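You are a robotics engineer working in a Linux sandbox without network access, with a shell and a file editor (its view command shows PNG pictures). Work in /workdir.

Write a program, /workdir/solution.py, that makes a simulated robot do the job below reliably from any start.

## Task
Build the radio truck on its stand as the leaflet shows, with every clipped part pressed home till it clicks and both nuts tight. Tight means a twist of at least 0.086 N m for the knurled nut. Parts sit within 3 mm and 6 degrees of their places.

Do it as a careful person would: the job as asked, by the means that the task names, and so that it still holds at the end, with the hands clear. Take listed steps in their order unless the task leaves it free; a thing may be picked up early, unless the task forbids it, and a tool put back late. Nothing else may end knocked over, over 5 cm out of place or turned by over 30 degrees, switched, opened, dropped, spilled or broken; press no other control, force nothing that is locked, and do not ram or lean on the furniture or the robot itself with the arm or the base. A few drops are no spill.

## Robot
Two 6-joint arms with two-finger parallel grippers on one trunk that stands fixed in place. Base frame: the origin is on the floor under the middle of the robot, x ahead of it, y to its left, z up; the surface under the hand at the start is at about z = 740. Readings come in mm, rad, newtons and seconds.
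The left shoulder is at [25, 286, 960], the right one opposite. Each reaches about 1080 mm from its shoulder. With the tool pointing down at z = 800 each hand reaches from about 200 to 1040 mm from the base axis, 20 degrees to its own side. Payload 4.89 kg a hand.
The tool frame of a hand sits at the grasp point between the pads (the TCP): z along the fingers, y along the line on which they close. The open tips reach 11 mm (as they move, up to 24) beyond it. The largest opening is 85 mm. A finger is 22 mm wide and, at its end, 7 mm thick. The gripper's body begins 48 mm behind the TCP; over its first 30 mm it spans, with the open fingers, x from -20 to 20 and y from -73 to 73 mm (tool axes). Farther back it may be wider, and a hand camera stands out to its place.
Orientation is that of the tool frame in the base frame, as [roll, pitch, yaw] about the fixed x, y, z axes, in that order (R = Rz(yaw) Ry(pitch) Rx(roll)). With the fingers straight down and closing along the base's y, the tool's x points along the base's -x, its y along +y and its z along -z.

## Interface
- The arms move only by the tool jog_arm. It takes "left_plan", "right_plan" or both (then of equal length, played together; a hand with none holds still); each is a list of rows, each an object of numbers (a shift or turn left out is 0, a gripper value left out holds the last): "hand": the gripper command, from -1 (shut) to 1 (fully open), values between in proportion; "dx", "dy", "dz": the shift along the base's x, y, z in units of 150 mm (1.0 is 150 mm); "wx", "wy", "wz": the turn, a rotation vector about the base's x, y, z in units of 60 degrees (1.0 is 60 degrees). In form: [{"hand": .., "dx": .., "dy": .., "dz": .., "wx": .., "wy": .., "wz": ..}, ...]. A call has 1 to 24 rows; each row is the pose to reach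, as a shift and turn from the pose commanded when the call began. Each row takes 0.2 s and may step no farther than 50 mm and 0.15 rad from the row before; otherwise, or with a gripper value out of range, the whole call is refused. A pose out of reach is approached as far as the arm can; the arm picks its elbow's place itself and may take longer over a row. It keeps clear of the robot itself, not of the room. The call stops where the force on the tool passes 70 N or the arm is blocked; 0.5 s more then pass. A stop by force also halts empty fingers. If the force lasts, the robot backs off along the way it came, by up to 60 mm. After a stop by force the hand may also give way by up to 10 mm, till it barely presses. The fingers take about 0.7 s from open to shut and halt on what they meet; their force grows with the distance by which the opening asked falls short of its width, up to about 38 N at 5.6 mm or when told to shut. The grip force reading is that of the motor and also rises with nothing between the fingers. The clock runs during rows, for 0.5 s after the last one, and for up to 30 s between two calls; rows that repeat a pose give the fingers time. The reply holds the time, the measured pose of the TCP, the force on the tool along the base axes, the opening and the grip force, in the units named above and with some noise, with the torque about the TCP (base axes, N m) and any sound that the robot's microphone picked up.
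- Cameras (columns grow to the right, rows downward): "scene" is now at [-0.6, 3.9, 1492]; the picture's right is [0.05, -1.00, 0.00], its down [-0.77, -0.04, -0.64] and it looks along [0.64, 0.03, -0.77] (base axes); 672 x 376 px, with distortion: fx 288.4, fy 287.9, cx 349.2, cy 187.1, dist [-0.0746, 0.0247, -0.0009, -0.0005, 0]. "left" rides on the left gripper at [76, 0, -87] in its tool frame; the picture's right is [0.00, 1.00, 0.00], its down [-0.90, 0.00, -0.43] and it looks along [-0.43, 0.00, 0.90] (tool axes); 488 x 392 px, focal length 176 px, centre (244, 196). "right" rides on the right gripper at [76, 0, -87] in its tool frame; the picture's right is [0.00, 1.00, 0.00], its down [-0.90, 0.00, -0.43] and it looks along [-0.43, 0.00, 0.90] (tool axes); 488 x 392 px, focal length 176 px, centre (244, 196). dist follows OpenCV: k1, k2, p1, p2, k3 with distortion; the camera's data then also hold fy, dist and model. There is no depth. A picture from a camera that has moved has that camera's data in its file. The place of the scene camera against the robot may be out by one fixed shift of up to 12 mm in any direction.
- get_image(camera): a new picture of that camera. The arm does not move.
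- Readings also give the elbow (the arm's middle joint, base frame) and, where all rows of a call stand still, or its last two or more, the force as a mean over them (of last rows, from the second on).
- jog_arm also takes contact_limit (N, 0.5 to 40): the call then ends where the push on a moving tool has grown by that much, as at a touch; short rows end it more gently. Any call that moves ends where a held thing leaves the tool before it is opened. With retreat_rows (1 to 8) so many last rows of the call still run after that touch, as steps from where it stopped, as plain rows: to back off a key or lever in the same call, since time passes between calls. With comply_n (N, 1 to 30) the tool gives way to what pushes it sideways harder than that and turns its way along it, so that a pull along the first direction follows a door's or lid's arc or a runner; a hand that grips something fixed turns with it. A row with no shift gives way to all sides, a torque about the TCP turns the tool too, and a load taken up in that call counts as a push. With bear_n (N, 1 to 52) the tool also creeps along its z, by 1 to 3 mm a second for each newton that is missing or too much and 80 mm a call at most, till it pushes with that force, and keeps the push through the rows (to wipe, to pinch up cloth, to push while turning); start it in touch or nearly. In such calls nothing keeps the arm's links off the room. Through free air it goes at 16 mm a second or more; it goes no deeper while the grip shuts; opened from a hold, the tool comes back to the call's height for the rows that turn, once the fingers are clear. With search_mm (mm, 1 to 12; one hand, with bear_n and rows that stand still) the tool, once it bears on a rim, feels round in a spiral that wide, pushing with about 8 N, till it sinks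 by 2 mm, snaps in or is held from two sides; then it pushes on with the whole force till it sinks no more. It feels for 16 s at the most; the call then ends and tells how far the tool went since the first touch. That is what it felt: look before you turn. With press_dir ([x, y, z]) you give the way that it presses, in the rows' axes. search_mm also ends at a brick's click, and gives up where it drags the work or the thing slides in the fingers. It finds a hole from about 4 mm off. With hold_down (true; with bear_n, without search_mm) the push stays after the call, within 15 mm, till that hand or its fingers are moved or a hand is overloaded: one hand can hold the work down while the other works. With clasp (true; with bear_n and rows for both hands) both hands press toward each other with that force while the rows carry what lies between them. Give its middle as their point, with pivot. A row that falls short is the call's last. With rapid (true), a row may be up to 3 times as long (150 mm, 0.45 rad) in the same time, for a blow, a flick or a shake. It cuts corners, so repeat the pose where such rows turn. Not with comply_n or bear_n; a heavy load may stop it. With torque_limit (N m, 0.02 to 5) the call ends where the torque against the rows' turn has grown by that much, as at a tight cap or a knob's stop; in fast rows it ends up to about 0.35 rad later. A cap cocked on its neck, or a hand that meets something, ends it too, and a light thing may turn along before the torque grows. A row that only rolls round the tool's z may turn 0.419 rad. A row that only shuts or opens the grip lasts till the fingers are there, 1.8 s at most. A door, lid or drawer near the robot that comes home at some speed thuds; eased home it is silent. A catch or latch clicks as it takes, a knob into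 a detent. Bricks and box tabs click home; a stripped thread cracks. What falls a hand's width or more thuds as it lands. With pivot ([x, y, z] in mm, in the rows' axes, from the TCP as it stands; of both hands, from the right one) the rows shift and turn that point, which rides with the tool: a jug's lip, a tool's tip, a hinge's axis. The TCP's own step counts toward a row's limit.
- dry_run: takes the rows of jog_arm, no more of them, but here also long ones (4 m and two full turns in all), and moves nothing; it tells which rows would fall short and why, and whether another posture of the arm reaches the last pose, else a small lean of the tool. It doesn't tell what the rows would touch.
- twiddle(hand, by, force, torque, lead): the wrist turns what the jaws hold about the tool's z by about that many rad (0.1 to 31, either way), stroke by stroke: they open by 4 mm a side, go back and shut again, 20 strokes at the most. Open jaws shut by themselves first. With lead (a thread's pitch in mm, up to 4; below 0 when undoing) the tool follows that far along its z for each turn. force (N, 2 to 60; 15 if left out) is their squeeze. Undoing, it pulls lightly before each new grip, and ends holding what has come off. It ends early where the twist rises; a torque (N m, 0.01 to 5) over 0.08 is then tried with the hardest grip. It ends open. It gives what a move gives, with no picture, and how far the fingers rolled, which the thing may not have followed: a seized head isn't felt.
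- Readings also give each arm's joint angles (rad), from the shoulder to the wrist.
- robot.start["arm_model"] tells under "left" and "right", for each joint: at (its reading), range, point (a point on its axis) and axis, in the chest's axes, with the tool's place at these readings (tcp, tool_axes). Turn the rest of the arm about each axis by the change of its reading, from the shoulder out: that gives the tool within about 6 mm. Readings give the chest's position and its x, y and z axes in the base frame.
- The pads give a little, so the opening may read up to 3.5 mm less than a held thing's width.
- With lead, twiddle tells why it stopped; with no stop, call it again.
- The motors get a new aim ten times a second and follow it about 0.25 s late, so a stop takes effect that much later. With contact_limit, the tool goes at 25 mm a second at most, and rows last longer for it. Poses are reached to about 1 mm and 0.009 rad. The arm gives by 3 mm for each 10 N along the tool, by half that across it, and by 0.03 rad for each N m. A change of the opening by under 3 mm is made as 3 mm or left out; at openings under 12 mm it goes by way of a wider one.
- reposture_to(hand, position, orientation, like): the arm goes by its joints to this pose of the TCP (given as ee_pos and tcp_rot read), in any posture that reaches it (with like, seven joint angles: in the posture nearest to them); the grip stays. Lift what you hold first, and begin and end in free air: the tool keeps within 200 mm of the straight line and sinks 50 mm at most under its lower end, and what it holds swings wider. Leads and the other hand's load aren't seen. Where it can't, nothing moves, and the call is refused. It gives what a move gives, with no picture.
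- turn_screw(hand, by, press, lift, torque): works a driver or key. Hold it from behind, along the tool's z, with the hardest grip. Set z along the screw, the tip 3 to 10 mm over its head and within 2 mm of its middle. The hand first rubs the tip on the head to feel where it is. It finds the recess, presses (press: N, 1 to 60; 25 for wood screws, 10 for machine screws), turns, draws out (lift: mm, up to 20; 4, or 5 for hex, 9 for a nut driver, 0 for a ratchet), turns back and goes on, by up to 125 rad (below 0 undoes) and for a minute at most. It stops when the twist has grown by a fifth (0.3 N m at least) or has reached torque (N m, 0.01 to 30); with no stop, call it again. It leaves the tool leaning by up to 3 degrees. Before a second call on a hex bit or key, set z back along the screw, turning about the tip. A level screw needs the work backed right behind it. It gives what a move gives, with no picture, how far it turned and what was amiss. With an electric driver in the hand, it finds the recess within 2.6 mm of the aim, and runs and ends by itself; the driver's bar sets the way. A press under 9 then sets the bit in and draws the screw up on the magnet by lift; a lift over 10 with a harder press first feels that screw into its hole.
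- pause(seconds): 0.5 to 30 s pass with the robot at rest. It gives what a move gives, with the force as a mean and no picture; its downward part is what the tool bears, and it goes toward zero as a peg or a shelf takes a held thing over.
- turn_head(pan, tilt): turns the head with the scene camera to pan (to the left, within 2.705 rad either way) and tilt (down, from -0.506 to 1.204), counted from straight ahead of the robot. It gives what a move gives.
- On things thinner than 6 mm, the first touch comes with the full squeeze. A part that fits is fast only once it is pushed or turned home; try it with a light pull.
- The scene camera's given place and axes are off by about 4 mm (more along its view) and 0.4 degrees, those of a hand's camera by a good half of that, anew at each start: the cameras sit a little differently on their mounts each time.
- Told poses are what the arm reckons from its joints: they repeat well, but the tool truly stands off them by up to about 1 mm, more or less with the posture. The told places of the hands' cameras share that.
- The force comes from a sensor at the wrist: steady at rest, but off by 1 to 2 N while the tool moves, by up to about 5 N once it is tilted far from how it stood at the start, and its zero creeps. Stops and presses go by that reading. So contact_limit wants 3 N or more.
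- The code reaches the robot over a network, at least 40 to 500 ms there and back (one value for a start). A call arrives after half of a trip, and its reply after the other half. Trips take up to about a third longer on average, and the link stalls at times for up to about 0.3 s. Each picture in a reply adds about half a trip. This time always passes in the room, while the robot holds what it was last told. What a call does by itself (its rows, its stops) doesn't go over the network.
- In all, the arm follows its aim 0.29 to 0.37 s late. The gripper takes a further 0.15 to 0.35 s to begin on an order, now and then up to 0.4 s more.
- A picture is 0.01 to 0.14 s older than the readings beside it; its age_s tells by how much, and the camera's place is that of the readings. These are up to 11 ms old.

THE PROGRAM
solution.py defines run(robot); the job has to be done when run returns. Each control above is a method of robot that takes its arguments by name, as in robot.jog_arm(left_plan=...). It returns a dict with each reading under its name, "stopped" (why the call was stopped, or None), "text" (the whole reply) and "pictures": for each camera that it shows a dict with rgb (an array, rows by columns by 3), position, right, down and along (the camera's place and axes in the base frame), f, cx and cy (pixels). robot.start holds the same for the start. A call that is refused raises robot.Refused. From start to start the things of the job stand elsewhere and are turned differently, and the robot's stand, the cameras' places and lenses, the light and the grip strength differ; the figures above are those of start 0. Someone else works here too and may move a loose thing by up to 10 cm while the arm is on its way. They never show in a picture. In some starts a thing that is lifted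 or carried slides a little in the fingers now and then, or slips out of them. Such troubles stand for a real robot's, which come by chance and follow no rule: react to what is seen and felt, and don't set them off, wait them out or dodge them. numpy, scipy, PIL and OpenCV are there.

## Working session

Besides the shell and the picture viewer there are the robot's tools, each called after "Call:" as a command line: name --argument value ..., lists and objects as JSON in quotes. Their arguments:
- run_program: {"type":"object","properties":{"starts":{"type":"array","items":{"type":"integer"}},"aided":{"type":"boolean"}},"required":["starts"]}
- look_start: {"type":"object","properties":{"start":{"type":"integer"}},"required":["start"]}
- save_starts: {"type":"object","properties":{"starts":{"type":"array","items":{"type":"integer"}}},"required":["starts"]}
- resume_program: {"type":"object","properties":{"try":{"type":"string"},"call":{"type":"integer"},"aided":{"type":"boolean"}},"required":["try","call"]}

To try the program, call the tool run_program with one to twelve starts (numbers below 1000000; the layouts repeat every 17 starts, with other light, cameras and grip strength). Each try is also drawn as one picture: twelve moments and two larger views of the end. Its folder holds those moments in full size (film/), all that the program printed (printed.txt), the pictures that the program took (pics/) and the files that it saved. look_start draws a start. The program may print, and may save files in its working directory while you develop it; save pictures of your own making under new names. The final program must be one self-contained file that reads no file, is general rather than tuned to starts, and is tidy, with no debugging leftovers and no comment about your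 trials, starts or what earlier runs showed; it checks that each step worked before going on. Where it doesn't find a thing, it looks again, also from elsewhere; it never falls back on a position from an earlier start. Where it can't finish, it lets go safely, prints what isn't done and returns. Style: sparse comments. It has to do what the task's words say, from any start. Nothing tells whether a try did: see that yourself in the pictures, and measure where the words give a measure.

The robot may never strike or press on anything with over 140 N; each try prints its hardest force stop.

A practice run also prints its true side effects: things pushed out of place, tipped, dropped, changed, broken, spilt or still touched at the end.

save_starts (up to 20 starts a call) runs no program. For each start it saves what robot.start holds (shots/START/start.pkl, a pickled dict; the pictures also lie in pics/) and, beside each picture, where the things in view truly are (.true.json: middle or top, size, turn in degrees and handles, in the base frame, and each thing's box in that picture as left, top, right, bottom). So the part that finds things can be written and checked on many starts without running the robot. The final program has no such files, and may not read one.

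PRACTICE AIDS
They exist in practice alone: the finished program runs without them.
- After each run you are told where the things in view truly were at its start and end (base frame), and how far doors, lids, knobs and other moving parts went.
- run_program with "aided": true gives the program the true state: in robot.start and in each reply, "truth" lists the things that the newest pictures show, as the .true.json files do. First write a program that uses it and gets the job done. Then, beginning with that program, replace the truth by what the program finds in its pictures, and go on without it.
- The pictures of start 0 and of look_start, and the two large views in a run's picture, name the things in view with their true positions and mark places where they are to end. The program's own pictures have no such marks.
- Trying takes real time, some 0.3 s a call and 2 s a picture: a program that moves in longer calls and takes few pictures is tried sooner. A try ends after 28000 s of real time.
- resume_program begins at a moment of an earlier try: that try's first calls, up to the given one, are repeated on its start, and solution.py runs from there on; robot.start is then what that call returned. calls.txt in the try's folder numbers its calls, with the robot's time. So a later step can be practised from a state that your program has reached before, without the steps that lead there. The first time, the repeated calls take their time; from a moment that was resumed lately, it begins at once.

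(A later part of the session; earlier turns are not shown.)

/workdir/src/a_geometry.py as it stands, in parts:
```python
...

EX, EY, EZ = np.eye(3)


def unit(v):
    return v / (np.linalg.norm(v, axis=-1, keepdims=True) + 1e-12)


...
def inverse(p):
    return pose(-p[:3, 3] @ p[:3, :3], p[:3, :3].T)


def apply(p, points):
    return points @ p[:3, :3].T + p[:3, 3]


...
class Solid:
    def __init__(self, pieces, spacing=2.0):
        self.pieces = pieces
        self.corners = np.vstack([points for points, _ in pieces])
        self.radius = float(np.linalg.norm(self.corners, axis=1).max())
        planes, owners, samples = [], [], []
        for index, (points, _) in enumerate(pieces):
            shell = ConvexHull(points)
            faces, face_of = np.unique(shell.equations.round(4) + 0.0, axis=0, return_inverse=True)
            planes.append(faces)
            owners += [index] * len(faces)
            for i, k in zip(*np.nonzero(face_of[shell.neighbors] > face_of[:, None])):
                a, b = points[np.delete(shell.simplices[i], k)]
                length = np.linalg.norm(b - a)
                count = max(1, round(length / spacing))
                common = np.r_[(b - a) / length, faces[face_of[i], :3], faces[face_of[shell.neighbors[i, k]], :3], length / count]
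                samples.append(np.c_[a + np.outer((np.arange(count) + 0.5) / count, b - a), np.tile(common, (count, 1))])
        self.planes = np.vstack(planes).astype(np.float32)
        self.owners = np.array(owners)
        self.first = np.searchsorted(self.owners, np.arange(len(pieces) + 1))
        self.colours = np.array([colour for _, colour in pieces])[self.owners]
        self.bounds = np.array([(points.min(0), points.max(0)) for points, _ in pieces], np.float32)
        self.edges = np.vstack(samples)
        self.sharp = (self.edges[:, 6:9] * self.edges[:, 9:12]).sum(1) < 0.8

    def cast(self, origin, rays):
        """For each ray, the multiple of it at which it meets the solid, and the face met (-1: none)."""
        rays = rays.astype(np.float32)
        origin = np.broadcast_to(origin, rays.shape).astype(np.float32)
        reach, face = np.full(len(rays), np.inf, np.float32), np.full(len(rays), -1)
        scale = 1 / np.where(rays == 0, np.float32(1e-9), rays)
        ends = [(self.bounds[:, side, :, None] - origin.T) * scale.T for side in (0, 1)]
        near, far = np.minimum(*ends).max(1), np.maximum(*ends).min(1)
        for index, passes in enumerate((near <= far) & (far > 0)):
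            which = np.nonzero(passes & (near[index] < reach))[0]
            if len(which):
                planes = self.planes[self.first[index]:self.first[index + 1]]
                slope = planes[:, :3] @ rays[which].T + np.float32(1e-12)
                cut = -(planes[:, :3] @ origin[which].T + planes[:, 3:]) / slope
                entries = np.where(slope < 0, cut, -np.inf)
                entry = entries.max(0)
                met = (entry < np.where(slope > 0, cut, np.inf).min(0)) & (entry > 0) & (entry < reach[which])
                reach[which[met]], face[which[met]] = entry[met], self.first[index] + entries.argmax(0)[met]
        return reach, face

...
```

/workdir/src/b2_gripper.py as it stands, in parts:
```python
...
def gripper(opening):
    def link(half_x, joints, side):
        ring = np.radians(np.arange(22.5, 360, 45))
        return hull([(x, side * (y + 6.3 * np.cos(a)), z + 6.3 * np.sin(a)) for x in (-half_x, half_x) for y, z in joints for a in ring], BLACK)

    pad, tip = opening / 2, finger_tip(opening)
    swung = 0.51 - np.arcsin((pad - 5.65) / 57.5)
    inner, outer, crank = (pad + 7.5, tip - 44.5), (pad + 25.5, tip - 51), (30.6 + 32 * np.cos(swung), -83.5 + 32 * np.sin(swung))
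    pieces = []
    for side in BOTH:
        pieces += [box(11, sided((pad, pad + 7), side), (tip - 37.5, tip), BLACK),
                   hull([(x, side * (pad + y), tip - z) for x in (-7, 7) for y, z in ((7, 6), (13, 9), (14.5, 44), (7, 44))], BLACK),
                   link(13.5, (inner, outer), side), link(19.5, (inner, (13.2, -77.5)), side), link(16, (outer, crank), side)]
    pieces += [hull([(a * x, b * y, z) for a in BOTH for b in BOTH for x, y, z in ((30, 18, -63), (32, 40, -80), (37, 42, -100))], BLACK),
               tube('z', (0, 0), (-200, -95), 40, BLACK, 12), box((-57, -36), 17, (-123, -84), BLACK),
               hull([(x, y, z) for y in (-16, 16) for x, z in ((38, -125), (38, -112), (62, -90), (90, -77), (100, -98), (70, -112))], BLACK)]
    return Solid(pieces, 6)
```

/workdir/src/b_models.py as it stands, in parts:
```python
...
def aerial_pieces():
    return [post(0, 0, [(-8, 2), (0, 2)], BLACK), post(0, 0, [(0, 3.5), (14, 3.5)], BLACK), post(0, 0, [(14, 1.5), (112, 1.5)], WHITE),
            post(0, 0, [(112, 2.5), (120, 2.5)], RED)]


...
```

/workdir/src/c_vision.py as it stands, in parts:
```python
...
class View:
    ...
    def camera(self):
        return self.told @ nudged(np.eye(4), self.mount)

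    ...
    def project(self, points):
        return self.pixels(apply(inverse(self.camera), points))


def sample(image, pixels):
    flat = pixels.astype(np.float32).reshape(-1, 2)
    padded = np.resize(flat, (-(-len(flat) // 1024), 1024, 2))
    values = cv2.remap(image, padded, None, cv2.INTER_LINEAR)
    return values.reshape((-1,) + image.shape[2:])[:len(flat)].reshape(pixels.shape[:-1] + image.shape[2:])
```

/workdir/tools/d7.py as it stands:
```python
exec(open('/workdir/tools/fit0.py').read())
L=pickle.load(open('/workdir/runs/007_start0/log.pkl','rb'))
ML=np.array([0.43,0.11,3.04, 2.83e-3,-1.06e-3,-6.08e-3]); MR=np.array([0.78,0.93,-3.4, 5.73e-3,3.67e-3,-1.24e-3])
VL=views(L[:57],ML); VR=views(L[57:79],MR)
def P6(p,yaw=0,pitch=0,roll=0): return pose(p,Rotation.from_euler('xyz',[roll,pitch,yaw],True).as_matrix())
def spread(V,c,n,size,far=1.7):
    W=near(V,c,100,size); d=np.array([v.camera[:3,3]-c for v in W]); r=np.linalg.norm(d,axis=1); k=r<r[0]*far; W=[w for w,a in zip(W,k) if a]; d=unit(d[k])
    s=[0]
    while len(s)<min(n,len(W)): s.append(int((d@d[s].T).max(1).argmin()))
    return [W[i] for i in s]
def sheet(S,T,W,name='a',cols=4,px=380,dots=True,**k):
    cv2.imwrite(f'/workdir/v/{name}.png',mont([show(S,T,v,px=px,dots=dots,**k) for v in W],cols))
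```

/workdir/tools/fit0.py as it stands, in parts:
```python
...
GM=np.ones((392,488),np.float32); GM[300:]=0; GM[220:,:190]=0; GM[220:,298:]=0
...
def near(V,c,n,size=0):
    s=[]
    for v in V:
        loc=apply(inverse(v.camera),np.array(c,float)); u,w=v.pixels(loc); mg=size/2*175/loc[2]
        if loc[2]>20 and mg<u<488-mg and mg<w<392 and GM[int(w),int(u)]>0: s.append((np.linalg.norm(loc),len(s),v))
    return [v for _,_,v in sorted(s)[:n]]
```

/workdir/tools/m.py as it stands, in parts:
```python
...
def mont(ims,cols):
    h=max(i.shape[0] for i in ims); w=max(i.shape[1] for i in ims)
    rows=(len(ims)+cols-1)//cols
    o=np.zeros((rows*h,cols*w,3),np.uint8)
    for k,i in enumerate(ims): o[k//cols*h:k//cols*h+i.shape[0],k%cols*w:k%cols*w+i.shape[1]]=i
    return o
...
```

View /workdir/v/a.png

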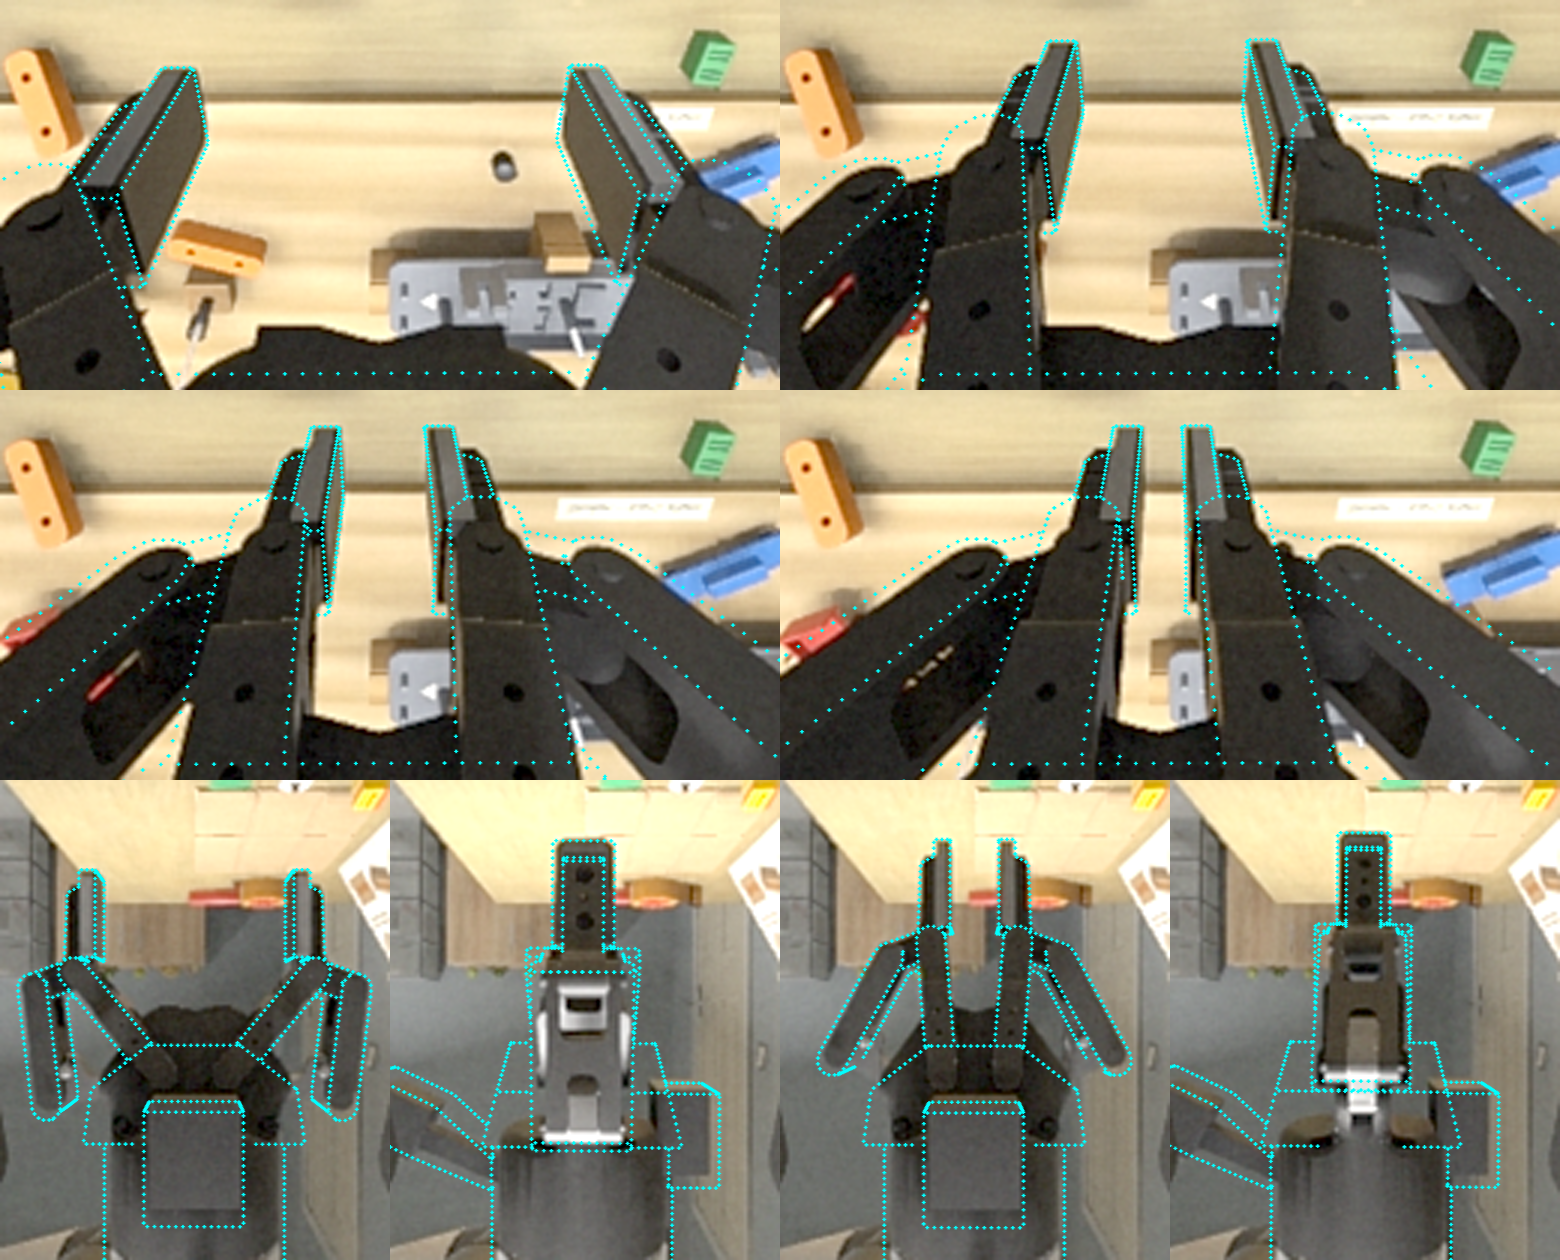

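```bash
cd /workdir; python - <<'E'
s=open('src/b2_gripper.py').read()
s=s.replace("((30, 18, -63), (32, 40, -80), (37, 42, -100))","((13, 21, -48), (18, 38, -66), (20, 42, -100))")
s=s.replace("link(19.5, (inner, (13.2, -77.5)), side)","link(17, (inner, (13.2, -77.5)), side)")
open('src/b2_gripper.py','w').write(s)
s=open('src/b_models.py').read()
s=s.replace("[(14, 1.5), (112, 1.5)]","[(14, 1.5), (100, 1.5)]").replace("[(112, 2.5), (120, 2.5)]","[(100, 2.5), (107, 2.5)]")
open('src/b_models.py','w').write(s)
E
cat > /tmp/l.py <<'E'
exec(open('/workdir/tools/d7.py').read())
import os
ims=[]
for k in sorted(map(int,os.listdir('shots')))[:24]:
    s=pickle.load(open(f'shots/{k}/start.pkl','rb'))
    for c in ('left','right'):
        rgb=s['pictures'][c]['rgb'][:300].astype(np.float32)+8
        lg=np.log(rgb); f=np.stack([lg[...,0]-lg[...,1],lg[...,1]-lg[...,2],lg.mean(2)],-1).reshape(-1,3)
        m=(f[:,1]>.12)&(f[:,1]<.7)&(f[:,0]>-.05)&(f[:,0]<.35)&(f[:,2]>3.8)
        print(k,c,np.median(f[m],0),np.percentile(f[m],[10,90],axis=0).T.ravel(),m.mean().round(2),end=' | ')
    print()
    ims.append(cv2.resize(s['pictures']['left']['rgb'][:300,:,::-1],None,fx=.53,fy=.53,interpolation=cv2.INTER_AREA))
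    ims.append(cv2.resize(s['pictures']['right']['rgb'][:300,:,::-1],None,fx=.53,fy=.53,interpolation=cv2.INTER_AREA))
cv2.imwrite('v/a.png',mont(ims,6))
E
python /tmp/l.py
```

```text
0 left [0.16 0.37 4.76] [0.11 0.21 0.31 0.43 4.08 4.99] 0.69 | 0 right [0.14 0.34 4.78] [0.1  0.21 0.29 0.39 4.46 4.93] 0.75 | 
1 left [0.11 0.34 4.63] [0.07 0.16 0.28 0.41 4.01 4.85] 0.73 | 1 right [0.16 0.35 4.72] [0.1  0.2  0.3  0.41 4.38 4.88] 0.67 | 
2 left [0.14 0.35 4.72] [0.1  0.18 0.3  0.4  4.09 4.94] 0.6 | 2 right [0.15 0.35 4.78] [0.11 0.21 0.28 0.41 4.44 4.93] 0.76 | 
3 left [0.24 0.44 4.64] [0.08 0.29 0.14 0.51 4.11 4.92] 0.7 | 3 right [0.17 0.36 4.71] [0.13 0.23 0.31 0.43 4.43 4.84] 0.8 | 
4 left [0.16 0.34 4.85] [0.13 0.21 0.28 0.39 3.99 5.06] 0.72 | 4 right [0.13 0.32 4.82] [0.09 0.19 0.27 0.38 4.38 4.97] 0.66 | 
5 left [0.13 0.35 5.09] [0.09 0.17 0.3  0.41 4.16 5.26] 0.63 | 5 right [0.06 0.35 5.01] [0.04 0.13 0.29 0.41 4.74 5.14] 0.69 | 
6 left [0.12 0.29 4.96] [0.07 0.16 0.23 0.35 4.25 5.15] 0.56 | 6 right [0.09 0.26 5.  ] [0.05 0.14 0.22 0.32 4.66 5.22] 0.71 | 
7 left [0.18 0.37 5.05] [0.14 0.2  0.3  0.42 4.08 5.32] 0.58 | 7 right [0.09 0.31 4.79] [0.05 0.15 0.25 0.38 4.45 4.99] 0.76 | 
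8 left [0.04 0.32 4.72] [0.   0.08 0.27 0.39 4.09 4.94] 0.66 | 8 right [0.13 0.35 4.93] [0.09 0.19 0.29 0.41 4.59 5.15] 0.76 | 
9 left [0.12 0.37 4.82] [0.09 0.17 0.31 0.42 4.01 5.05] 0.65 | 9 right [0.12 0.34 4.83] [0.08 0.17 0.27 0.4  4.51 5.03] 0.83 | 
10 left [0.07 0.3  4.8 ] [0.03 0.11 0.25 0.36 4.11 4.99] 0.56 | 10 right [0.1  0.29 4.94] [0.06 0.16 0.24 0.35 4.63 5.08] 0.75 | 
11 left [0.11 0.34 4.82] [0.06 0.15 0.29 0.4  4.13 5.08] 0.68 | 11 right [0.14 0.4  4.88] [0.08 0.2  0.22 0.47 4.3  5.06] 0.8 | 
12 left [0.17 0.36 4.95] [0.14 0.22 0.3  0.43 4.19 5.19] 0.63 | 12 right [0.13 0.34 5.07] [0.09 0.19 0.28 0.41 4.72 5.23] 0.84 | 
13 left [0.1  0.29 4.94] [0.06 0.14 0.23 0.36 4.38 5.16] 0.58 | 13 right [0.09 0.26 4.92] [0.06 0.15 0.2  0.31 4.56 5.11] 0.69 | 
14 left [0.17 0.37 4.78] [0.13 0.21 0.32 0.42 4.09 4.97] 0.69 | 14 right [0.12 0.3  4.9 ] [0.07 0.16 0.27 0.36 4.53 5.05] 0.69 | 
15 left [0.15 0.37 4.81] [0.1  0.19 0.31 0.42 4.21 5.08] 0.73 | 15 right [0.16 0.37 4.89] [0.13 0.22 0.32 0.43 4.54 5.03] 0.82 | 
16 left [0.17 0.37 4.87] [0.11 0.2  0.31 0.42 4.09 5.1 ] 0.59 | 16 right [0.19 0.39 4.83] [0.16 0.25 0.32 0.45 4.66 4.98] 0.81 | 
17 left [0.2  0.43 4.81] [0.08 0.24 0.14 0.49 4.02 5.11] 0.59 | 17 right [0.15 0.39 4.81] [0.1  0.22 0.3  0.46 4.42 4.97] 0.82 | 
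18 left [0.18 0.39 4.75] [0.13 0.22 0.33 0.45 4.06 5.02] 0.6 | 18 right [0.14 0.34 4.88] [0.09 0.19 0.29 0.4  4.61 5.01] 0.72 | 
19 left [0.17 0.38 4.68] [0.12 0.2  0.32 0.43 4.07 5.01] 0.69 | 19 right [0.17 0.33 4.89] [0.12 0.22 0.29 0.39 4.55 4.99] 0.75 | 
20 left [0.16 0.34 4.78] [0.11 0.2  0.29 0.4  4.06 5.05] 0.64 | 20 right [0.11 0.31 4.87] [0.07 0.17 0.25 0.38 4.59 5.12] 0.83 | 
23 left [0.18 0.37 4.83] [0.13 0.22 0.3  0.43 4.02 5.06] 0.61 | 23 right [0.15 0.35 4.81] [0.11 0.21 0.29 0.41 4.45 4.94] 0.74 | 
34 left [0.12 0.33 4.74] [0.07 0.16 0.28 0.38 4.04 4.98] 0.61 | 34 right [0.1  0.32 4.82] [0.07 0.17 0.26 0.37 4.53 4.96] 0.77 | 
35 left [0.13 0.33 4.9 ] [0.08 0.17 0.25 0.39 4.15 5.18] 0.78 | 35 right [0.13 0.31 5.25] [0.08 0.18 0.27 0.38 4.95 5.37] 0.74 | 
```

View /workdir/v/a.png

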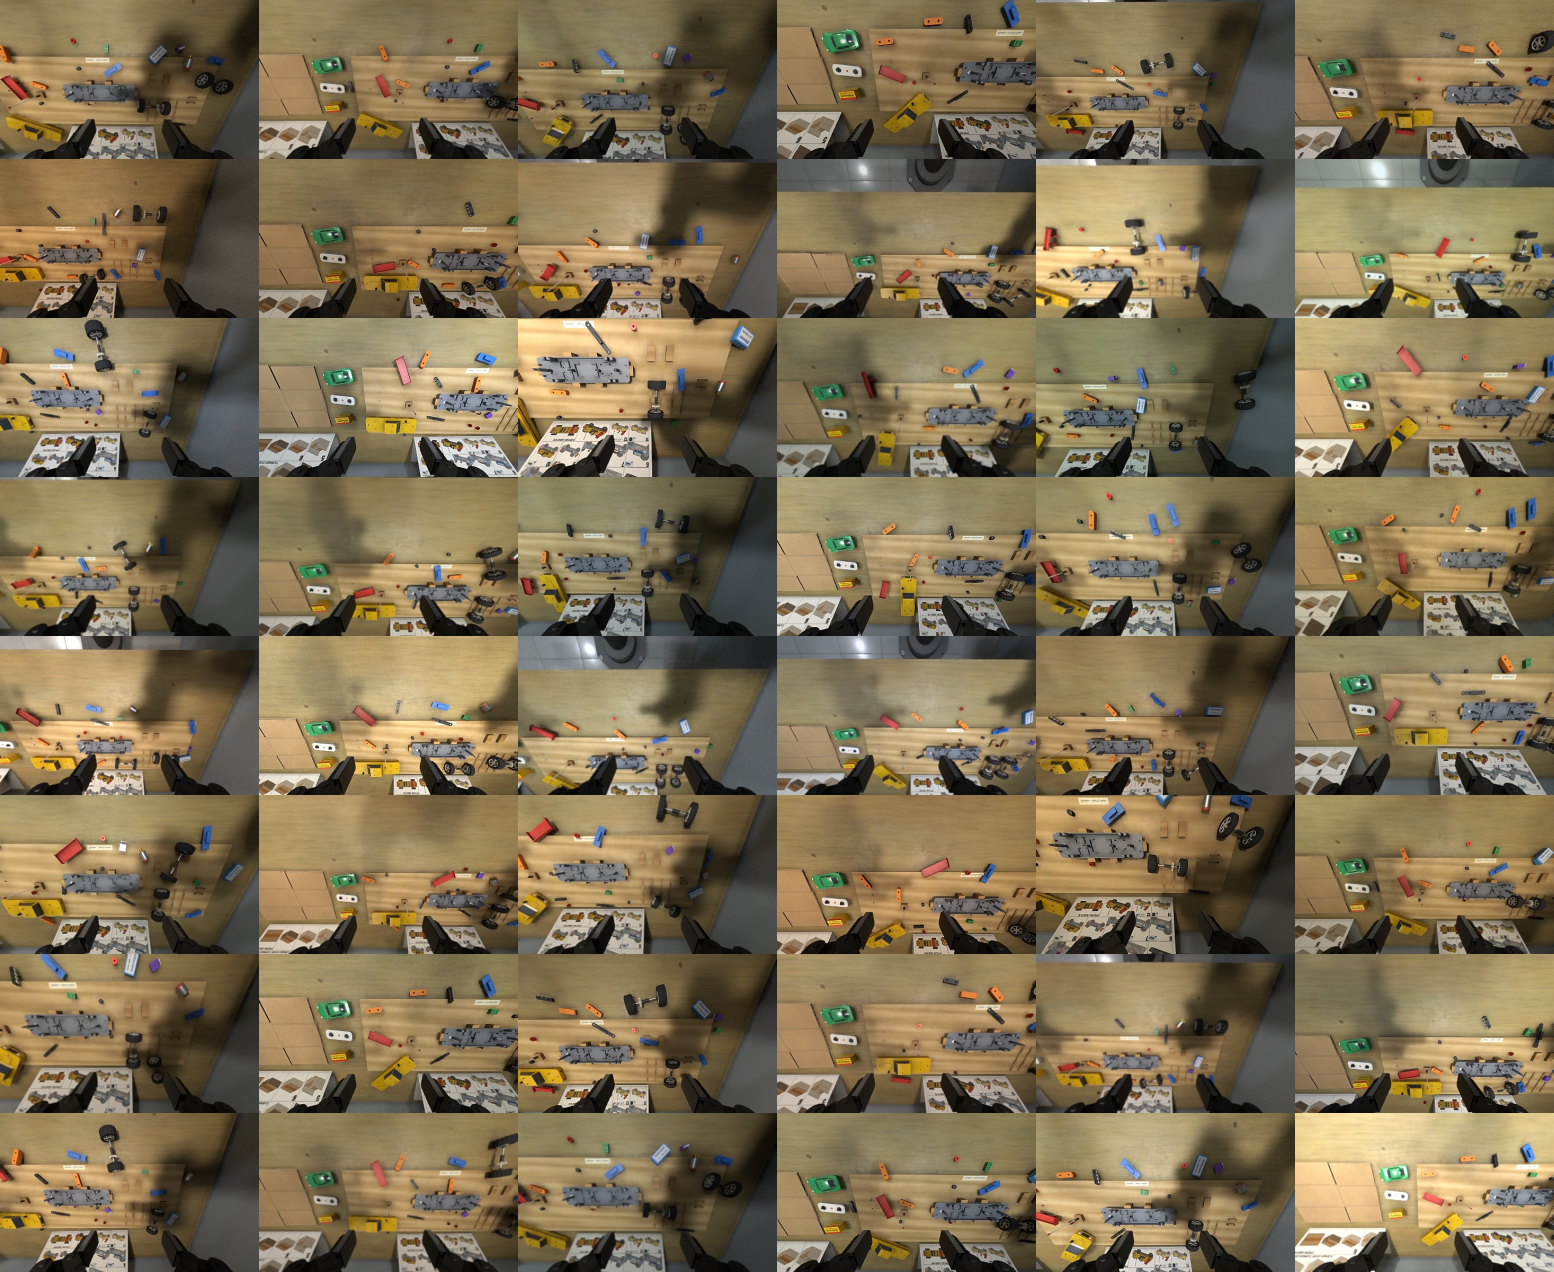

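```bash
cd /workdir; python - <<'E'
s=open('src/a_geometry.py').read()
s=s.replace('''    def cast(self, origin, rays):''','''    def depth(self, points):
        """How far each point lies outside the solid (negative: inside)."""
        heights = self.planes[:, :3] @ points.T.astype(np.float32) + self.planes[:, 3:]
        return np.min([heights[a:b].max(0) for a, b in itertools.pairwise(self.first)], axis=0)

    @functools.cached_property
    def skin(self):
        """Points spread evenly over the surface, in random order: places, normals, colours, and the whole area."""
        shells = [ConvexHull(points) for points, _ in self.pieces]
        corners = np.vstack([shell.points[shell.simplices] for shell in shells])
        normals = np.vstack([shell.equations[:, :3] for shell in shells])
        colours = np.concatenate([[colour] * len(shell.simplices) for shell, (_, colour) in zip(shells, self.pieces)])
        areas = np.linalg.norm(np.cross(corners[:, 1] - corners[:, 0], corners[:, 2] - corners[:, 0]), axis=1) / 2
        which = RANDOM.choice(len(areas), 3000, p=areas / areas.sum())
        points = np.einsum('nk,nkd->nd', RANDOM.dirichlet((1, 1, 1), len(which)), corners[which])
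        bare = self.depth(points + 0.1 * normals[which]) > 0.05
        points, which = points[bare], which[bare]
        order, apart = [0], np.full(len(points), np.inf)
        marks = np.c_[points, normals[which] * 2]
        while len(order) < 500:
            apart = np.minimum(apart, np.linalg.norm(marks - marks[order[-1]], axis=1))
            order.append(int(apart.argmax()))
        return points[order].astype(np.float32), normals[which[order]].astype(np.float32), colours[which[order]], areas.sum() * bare.mean()

    def cast(self, origin, rays):''')
s=s.replace("EX, EY, EZ = np.eye(3)\n","EX, EY, EZ = np.eye(3)\nRANDOM = np.random.default_rng(0)\n")
s=s.replace("        self.radius = float(","        self.low, self.high = self.corners.min(0), self.corners.max(0)\n        self.middle = (self.low + self.high) / 2\n        self.radius = float(").replace("np.linalg.norm(self.corners, axis=1).max())","np.linalg.norm(self.corners - self.middle, axis=1).max())")
s+='''

def gap(first, first_pose, second, second_pose, within=15.0):
    """The clearance between two solids, where it is less than the given limit."""
    relative = inverse(second_pose) @ first_pose
    least = within
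    if np.linalg.norm(apply(relative, first.middle) - second.middle) < first.radius + second.radius + within:
        for a, b, move in ((first, second, relative), (second, first, inverse(relative))):
            points = apply(move, a.probes)
            points = points[((points > b.low - least) & (points < b.high + least)).all(1)]
            if len(points):
                least = min(least, float(b.depth(points).min()))
    return least
'''
s=s.replace("        self.sharp = ","        self.probes = np.vstack([self.corners, self.edges[:, :3]])\n        self.sharp = ")
open('src/a_geometry.py','w').write(s)
E
cat > /tmp/l.py <<'E'
exec(open('/workdir/tools/d7.py').read())
MR[:]=[1.72,-1.5,-3.16,-1.09e-3,-2.36e-3,4.82e-3]
items=[('motor',P6((471.66,368.33,765.32),88.67),VL),('keeper',P6((499.36,95.39,764.39),30.75),VL),('servo',P6((427.7,333.25,754.16),110),VL),('receiver',P6((429.48,75.47,747.5),173.6),VL),('strap',P6((750.16,391.22,753.2),-97.3),VL),
('geared axle',P6((643.2,257.25,783.88),-6.6),VL),('chassis',P6((583.3,40.3,780.3),-90),VL),('body',P6((782.04,-306.2,772.84),-119.31,-2.15,-7.47),VR),('spoiler',P6((566.57,-285.12,754.46),112.59),VR),('bumper',P6((559.06,-203.29,761.5),158.2),VR),('stopper',P6((640,-230,760.5)),VR),('nut',P6((639,-17,760)),VL)]
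def feat(v):
    lg=np.log(cv2.GaussianBlur(v.rgb.astype(np.float32),(0,0),.7)+8); f=np.stack([lg[...,0]-lg[...,1],lg[...,1]-lg[...,2],lg.mean(2)],-1)
    g=f[:220].reshape(-1,3); m=(g[:,1]>.15)&(g[:,1]<.65)&(g[:,0]>-.05)&(g[:,0]<.35)&(g[:,2]>3.8)
    return f-np.median(g[m],0)
F={}
for name,T,V in items:
    S=SOLIDS[name]; P,N,C,A=S.skin; acc={}
    for v in near(V,T[:3,3],12,S.radius):
        f=feat(v); eye=apply(inverse(T),v.camera[:3,3]); t,_=S.cast(eye,P-eye); ok=(t>.99)&((unit(eye-P)*N).sum(1)>.3)
        u=v.project(apply(T,P)); ok&=sample(GM,u)>.99; x=sample(f,u)
        for c in set(C): acc.setdefault(c,[]).append(x[ok&(C==c)])
    for c,x in acc.items():
        x=np.vstack(x)
        if len(x)>20: print(name,c,len(x),np.percentile(x,[10,50,90],axis=0).T.round(2).tolist())
x=np.vstack([feat(v)[:220:5,::5].reshape(-1,3) for v in VL[28:]]); m=(abs(x[:,0])<.2)&(abs(x[:,1])<.25)
for lo in (-2,-1.5,-1,-.5,0,.5):
    k=m&(x[:,2]>lo)&(x[:,2]<lo+.5); print(lo,k.sum(),np.percentile(x[k,:2],[5,50,95],axis=0).T.round(2).tolist())
E
python /tmp/l.py
```

```text
motor 2 1030 [[-0.17, -0.1, 0.05], [-0.35, -0.26, -0.04], [-1.02, -0.44, 0.1]]
motor 10 279 [[-0.0, 0.01, 0.23], [-0.11, 0.02, 0.06], [-0.56, -0.34, -0.04]]
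motor 4 211 [[0.11, 0.42, 0.78], [-0.3, -0.15, 0.03], [-1.27, -0.46, 0.05]]
motor 6 252 [[-0.06, 0.12, 0.24], [-0.05, 0.44, 0.8], [-1.66, -0.99, -0.07]]
keeper 8 1888 [[-0.72, -0.54, -0.19], [-0.89, -0.81, -0.52], [-1.29, -0.6, 0.1]]
servo 9 1677 [[-0.0, 0.14, 0.23], [-0.95, -0.68, -0.23], [-1.64, -1.04, -0.09]]
servo 3 272 [[-0.14, -0.1, -0.02], [-0.5, -0.32, -0.21], [-0.73, -0.11, 0.55]]
receiver 1 219 [[-0.77, -0.65, -0.4], [-0.12, 0.08, 0.18], [-1.28, -1.02, -0.33]]
receiver 7 1685 [[-0.75, -0.59, -0.19], [0.02, 0.16, 0.34], [-1.2, -0.75, -0.3]]
strap 1 2099 [[-0.16, -0.12, -0.01], [-0.35, -0.31, -0.14], [-1.4, -0.35, 0.02]]
strap 10 60 [[-0.1, -0.08, -0.03], [-0.3, -0.25, -0.16], [-1.13, -0.53, -0.26]]
geared axle 1 1188 [[-0.18, -0.13, -0.01], [-0.36, -0.29, -0.11], [-2.03, -1.29, -0.63]]
geared axle 10 340 [[-0.15, -0.08, -0.0], [-0.3, -0.19, -0.07], [-1.83, -0.96, -0.03]]
geared axle 3 95 [[-0.15, -0.12, -0.07], [-0.26, -0.2, -0.15], [-0.87, -0.16, 0.39]]
chassis 2 1580 [[-0.2, -0.17, -0.09], [-0.41, -0.39, -0.27], [-1.02, -0.28, 0.13]]
body 1 265 [[-0.26, -0.03, 0.13], [-0.42, -0.09, 0.72], [-1.2, -0.79, -0.45]]
body 6 1751 [[0.03, 0.07, 0.11], [0.24, 0.89, 1.33], [-0.71, -0.27, 0.15]]
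spoiler 4 1864 [[0.4, 0.71, 0.95], [-0.28, -0.22, 0.04], [-1.14, -0.4, -0.06]]
bumper 1 57 [[0.43, 0.54, 0.81], [0.31, 0.52, 0.68], [-1.53, -0.65, -0.26]]
bumper 5 2178 [[0.2, 0.35, 0.54], [0.12, 0.3, 0.63], [-1.21, -0.2, 0.08]]
stopper 1 2182 [[-0.16, -0.03, 0.06], [-0.35, -0.12, 0.03], [-1.6, -0.75, -0.26]]
nut 10 128 [[-0.19, 0.04, 0.77], [-0.41, -0.11, 0.09], [-0.87, -0.55, 0.09]]
nut 4 1960 [[-0.18, -0.09, 0.9], [-0.41, -0.33, 0.19], [-1.19, -0.51, 0.09]]
-2 1437 [[-0.1, 0.04, 0.13], [-0.24, 0.0, 0.17]]
-1.5 7598 [[-0.04, 0.01, 0.1], [-0.09, 0.06, 0.15]]
-1 16241 [[-0.04, 0.01, 0.12], [-0.05, 0.04, 0.14]]
-0.5 35644 [[-0.03, 0.0, 0.07], [-0.06, 0.01, 0.06]]
0 42792 [[-0.05, -0.01, 0.05], [-0.07, -0.01, 0.04]]
0.5 3045 [[-0.11, 0.02, 0.05], [-0.21, -0.03, 0.02]]
```

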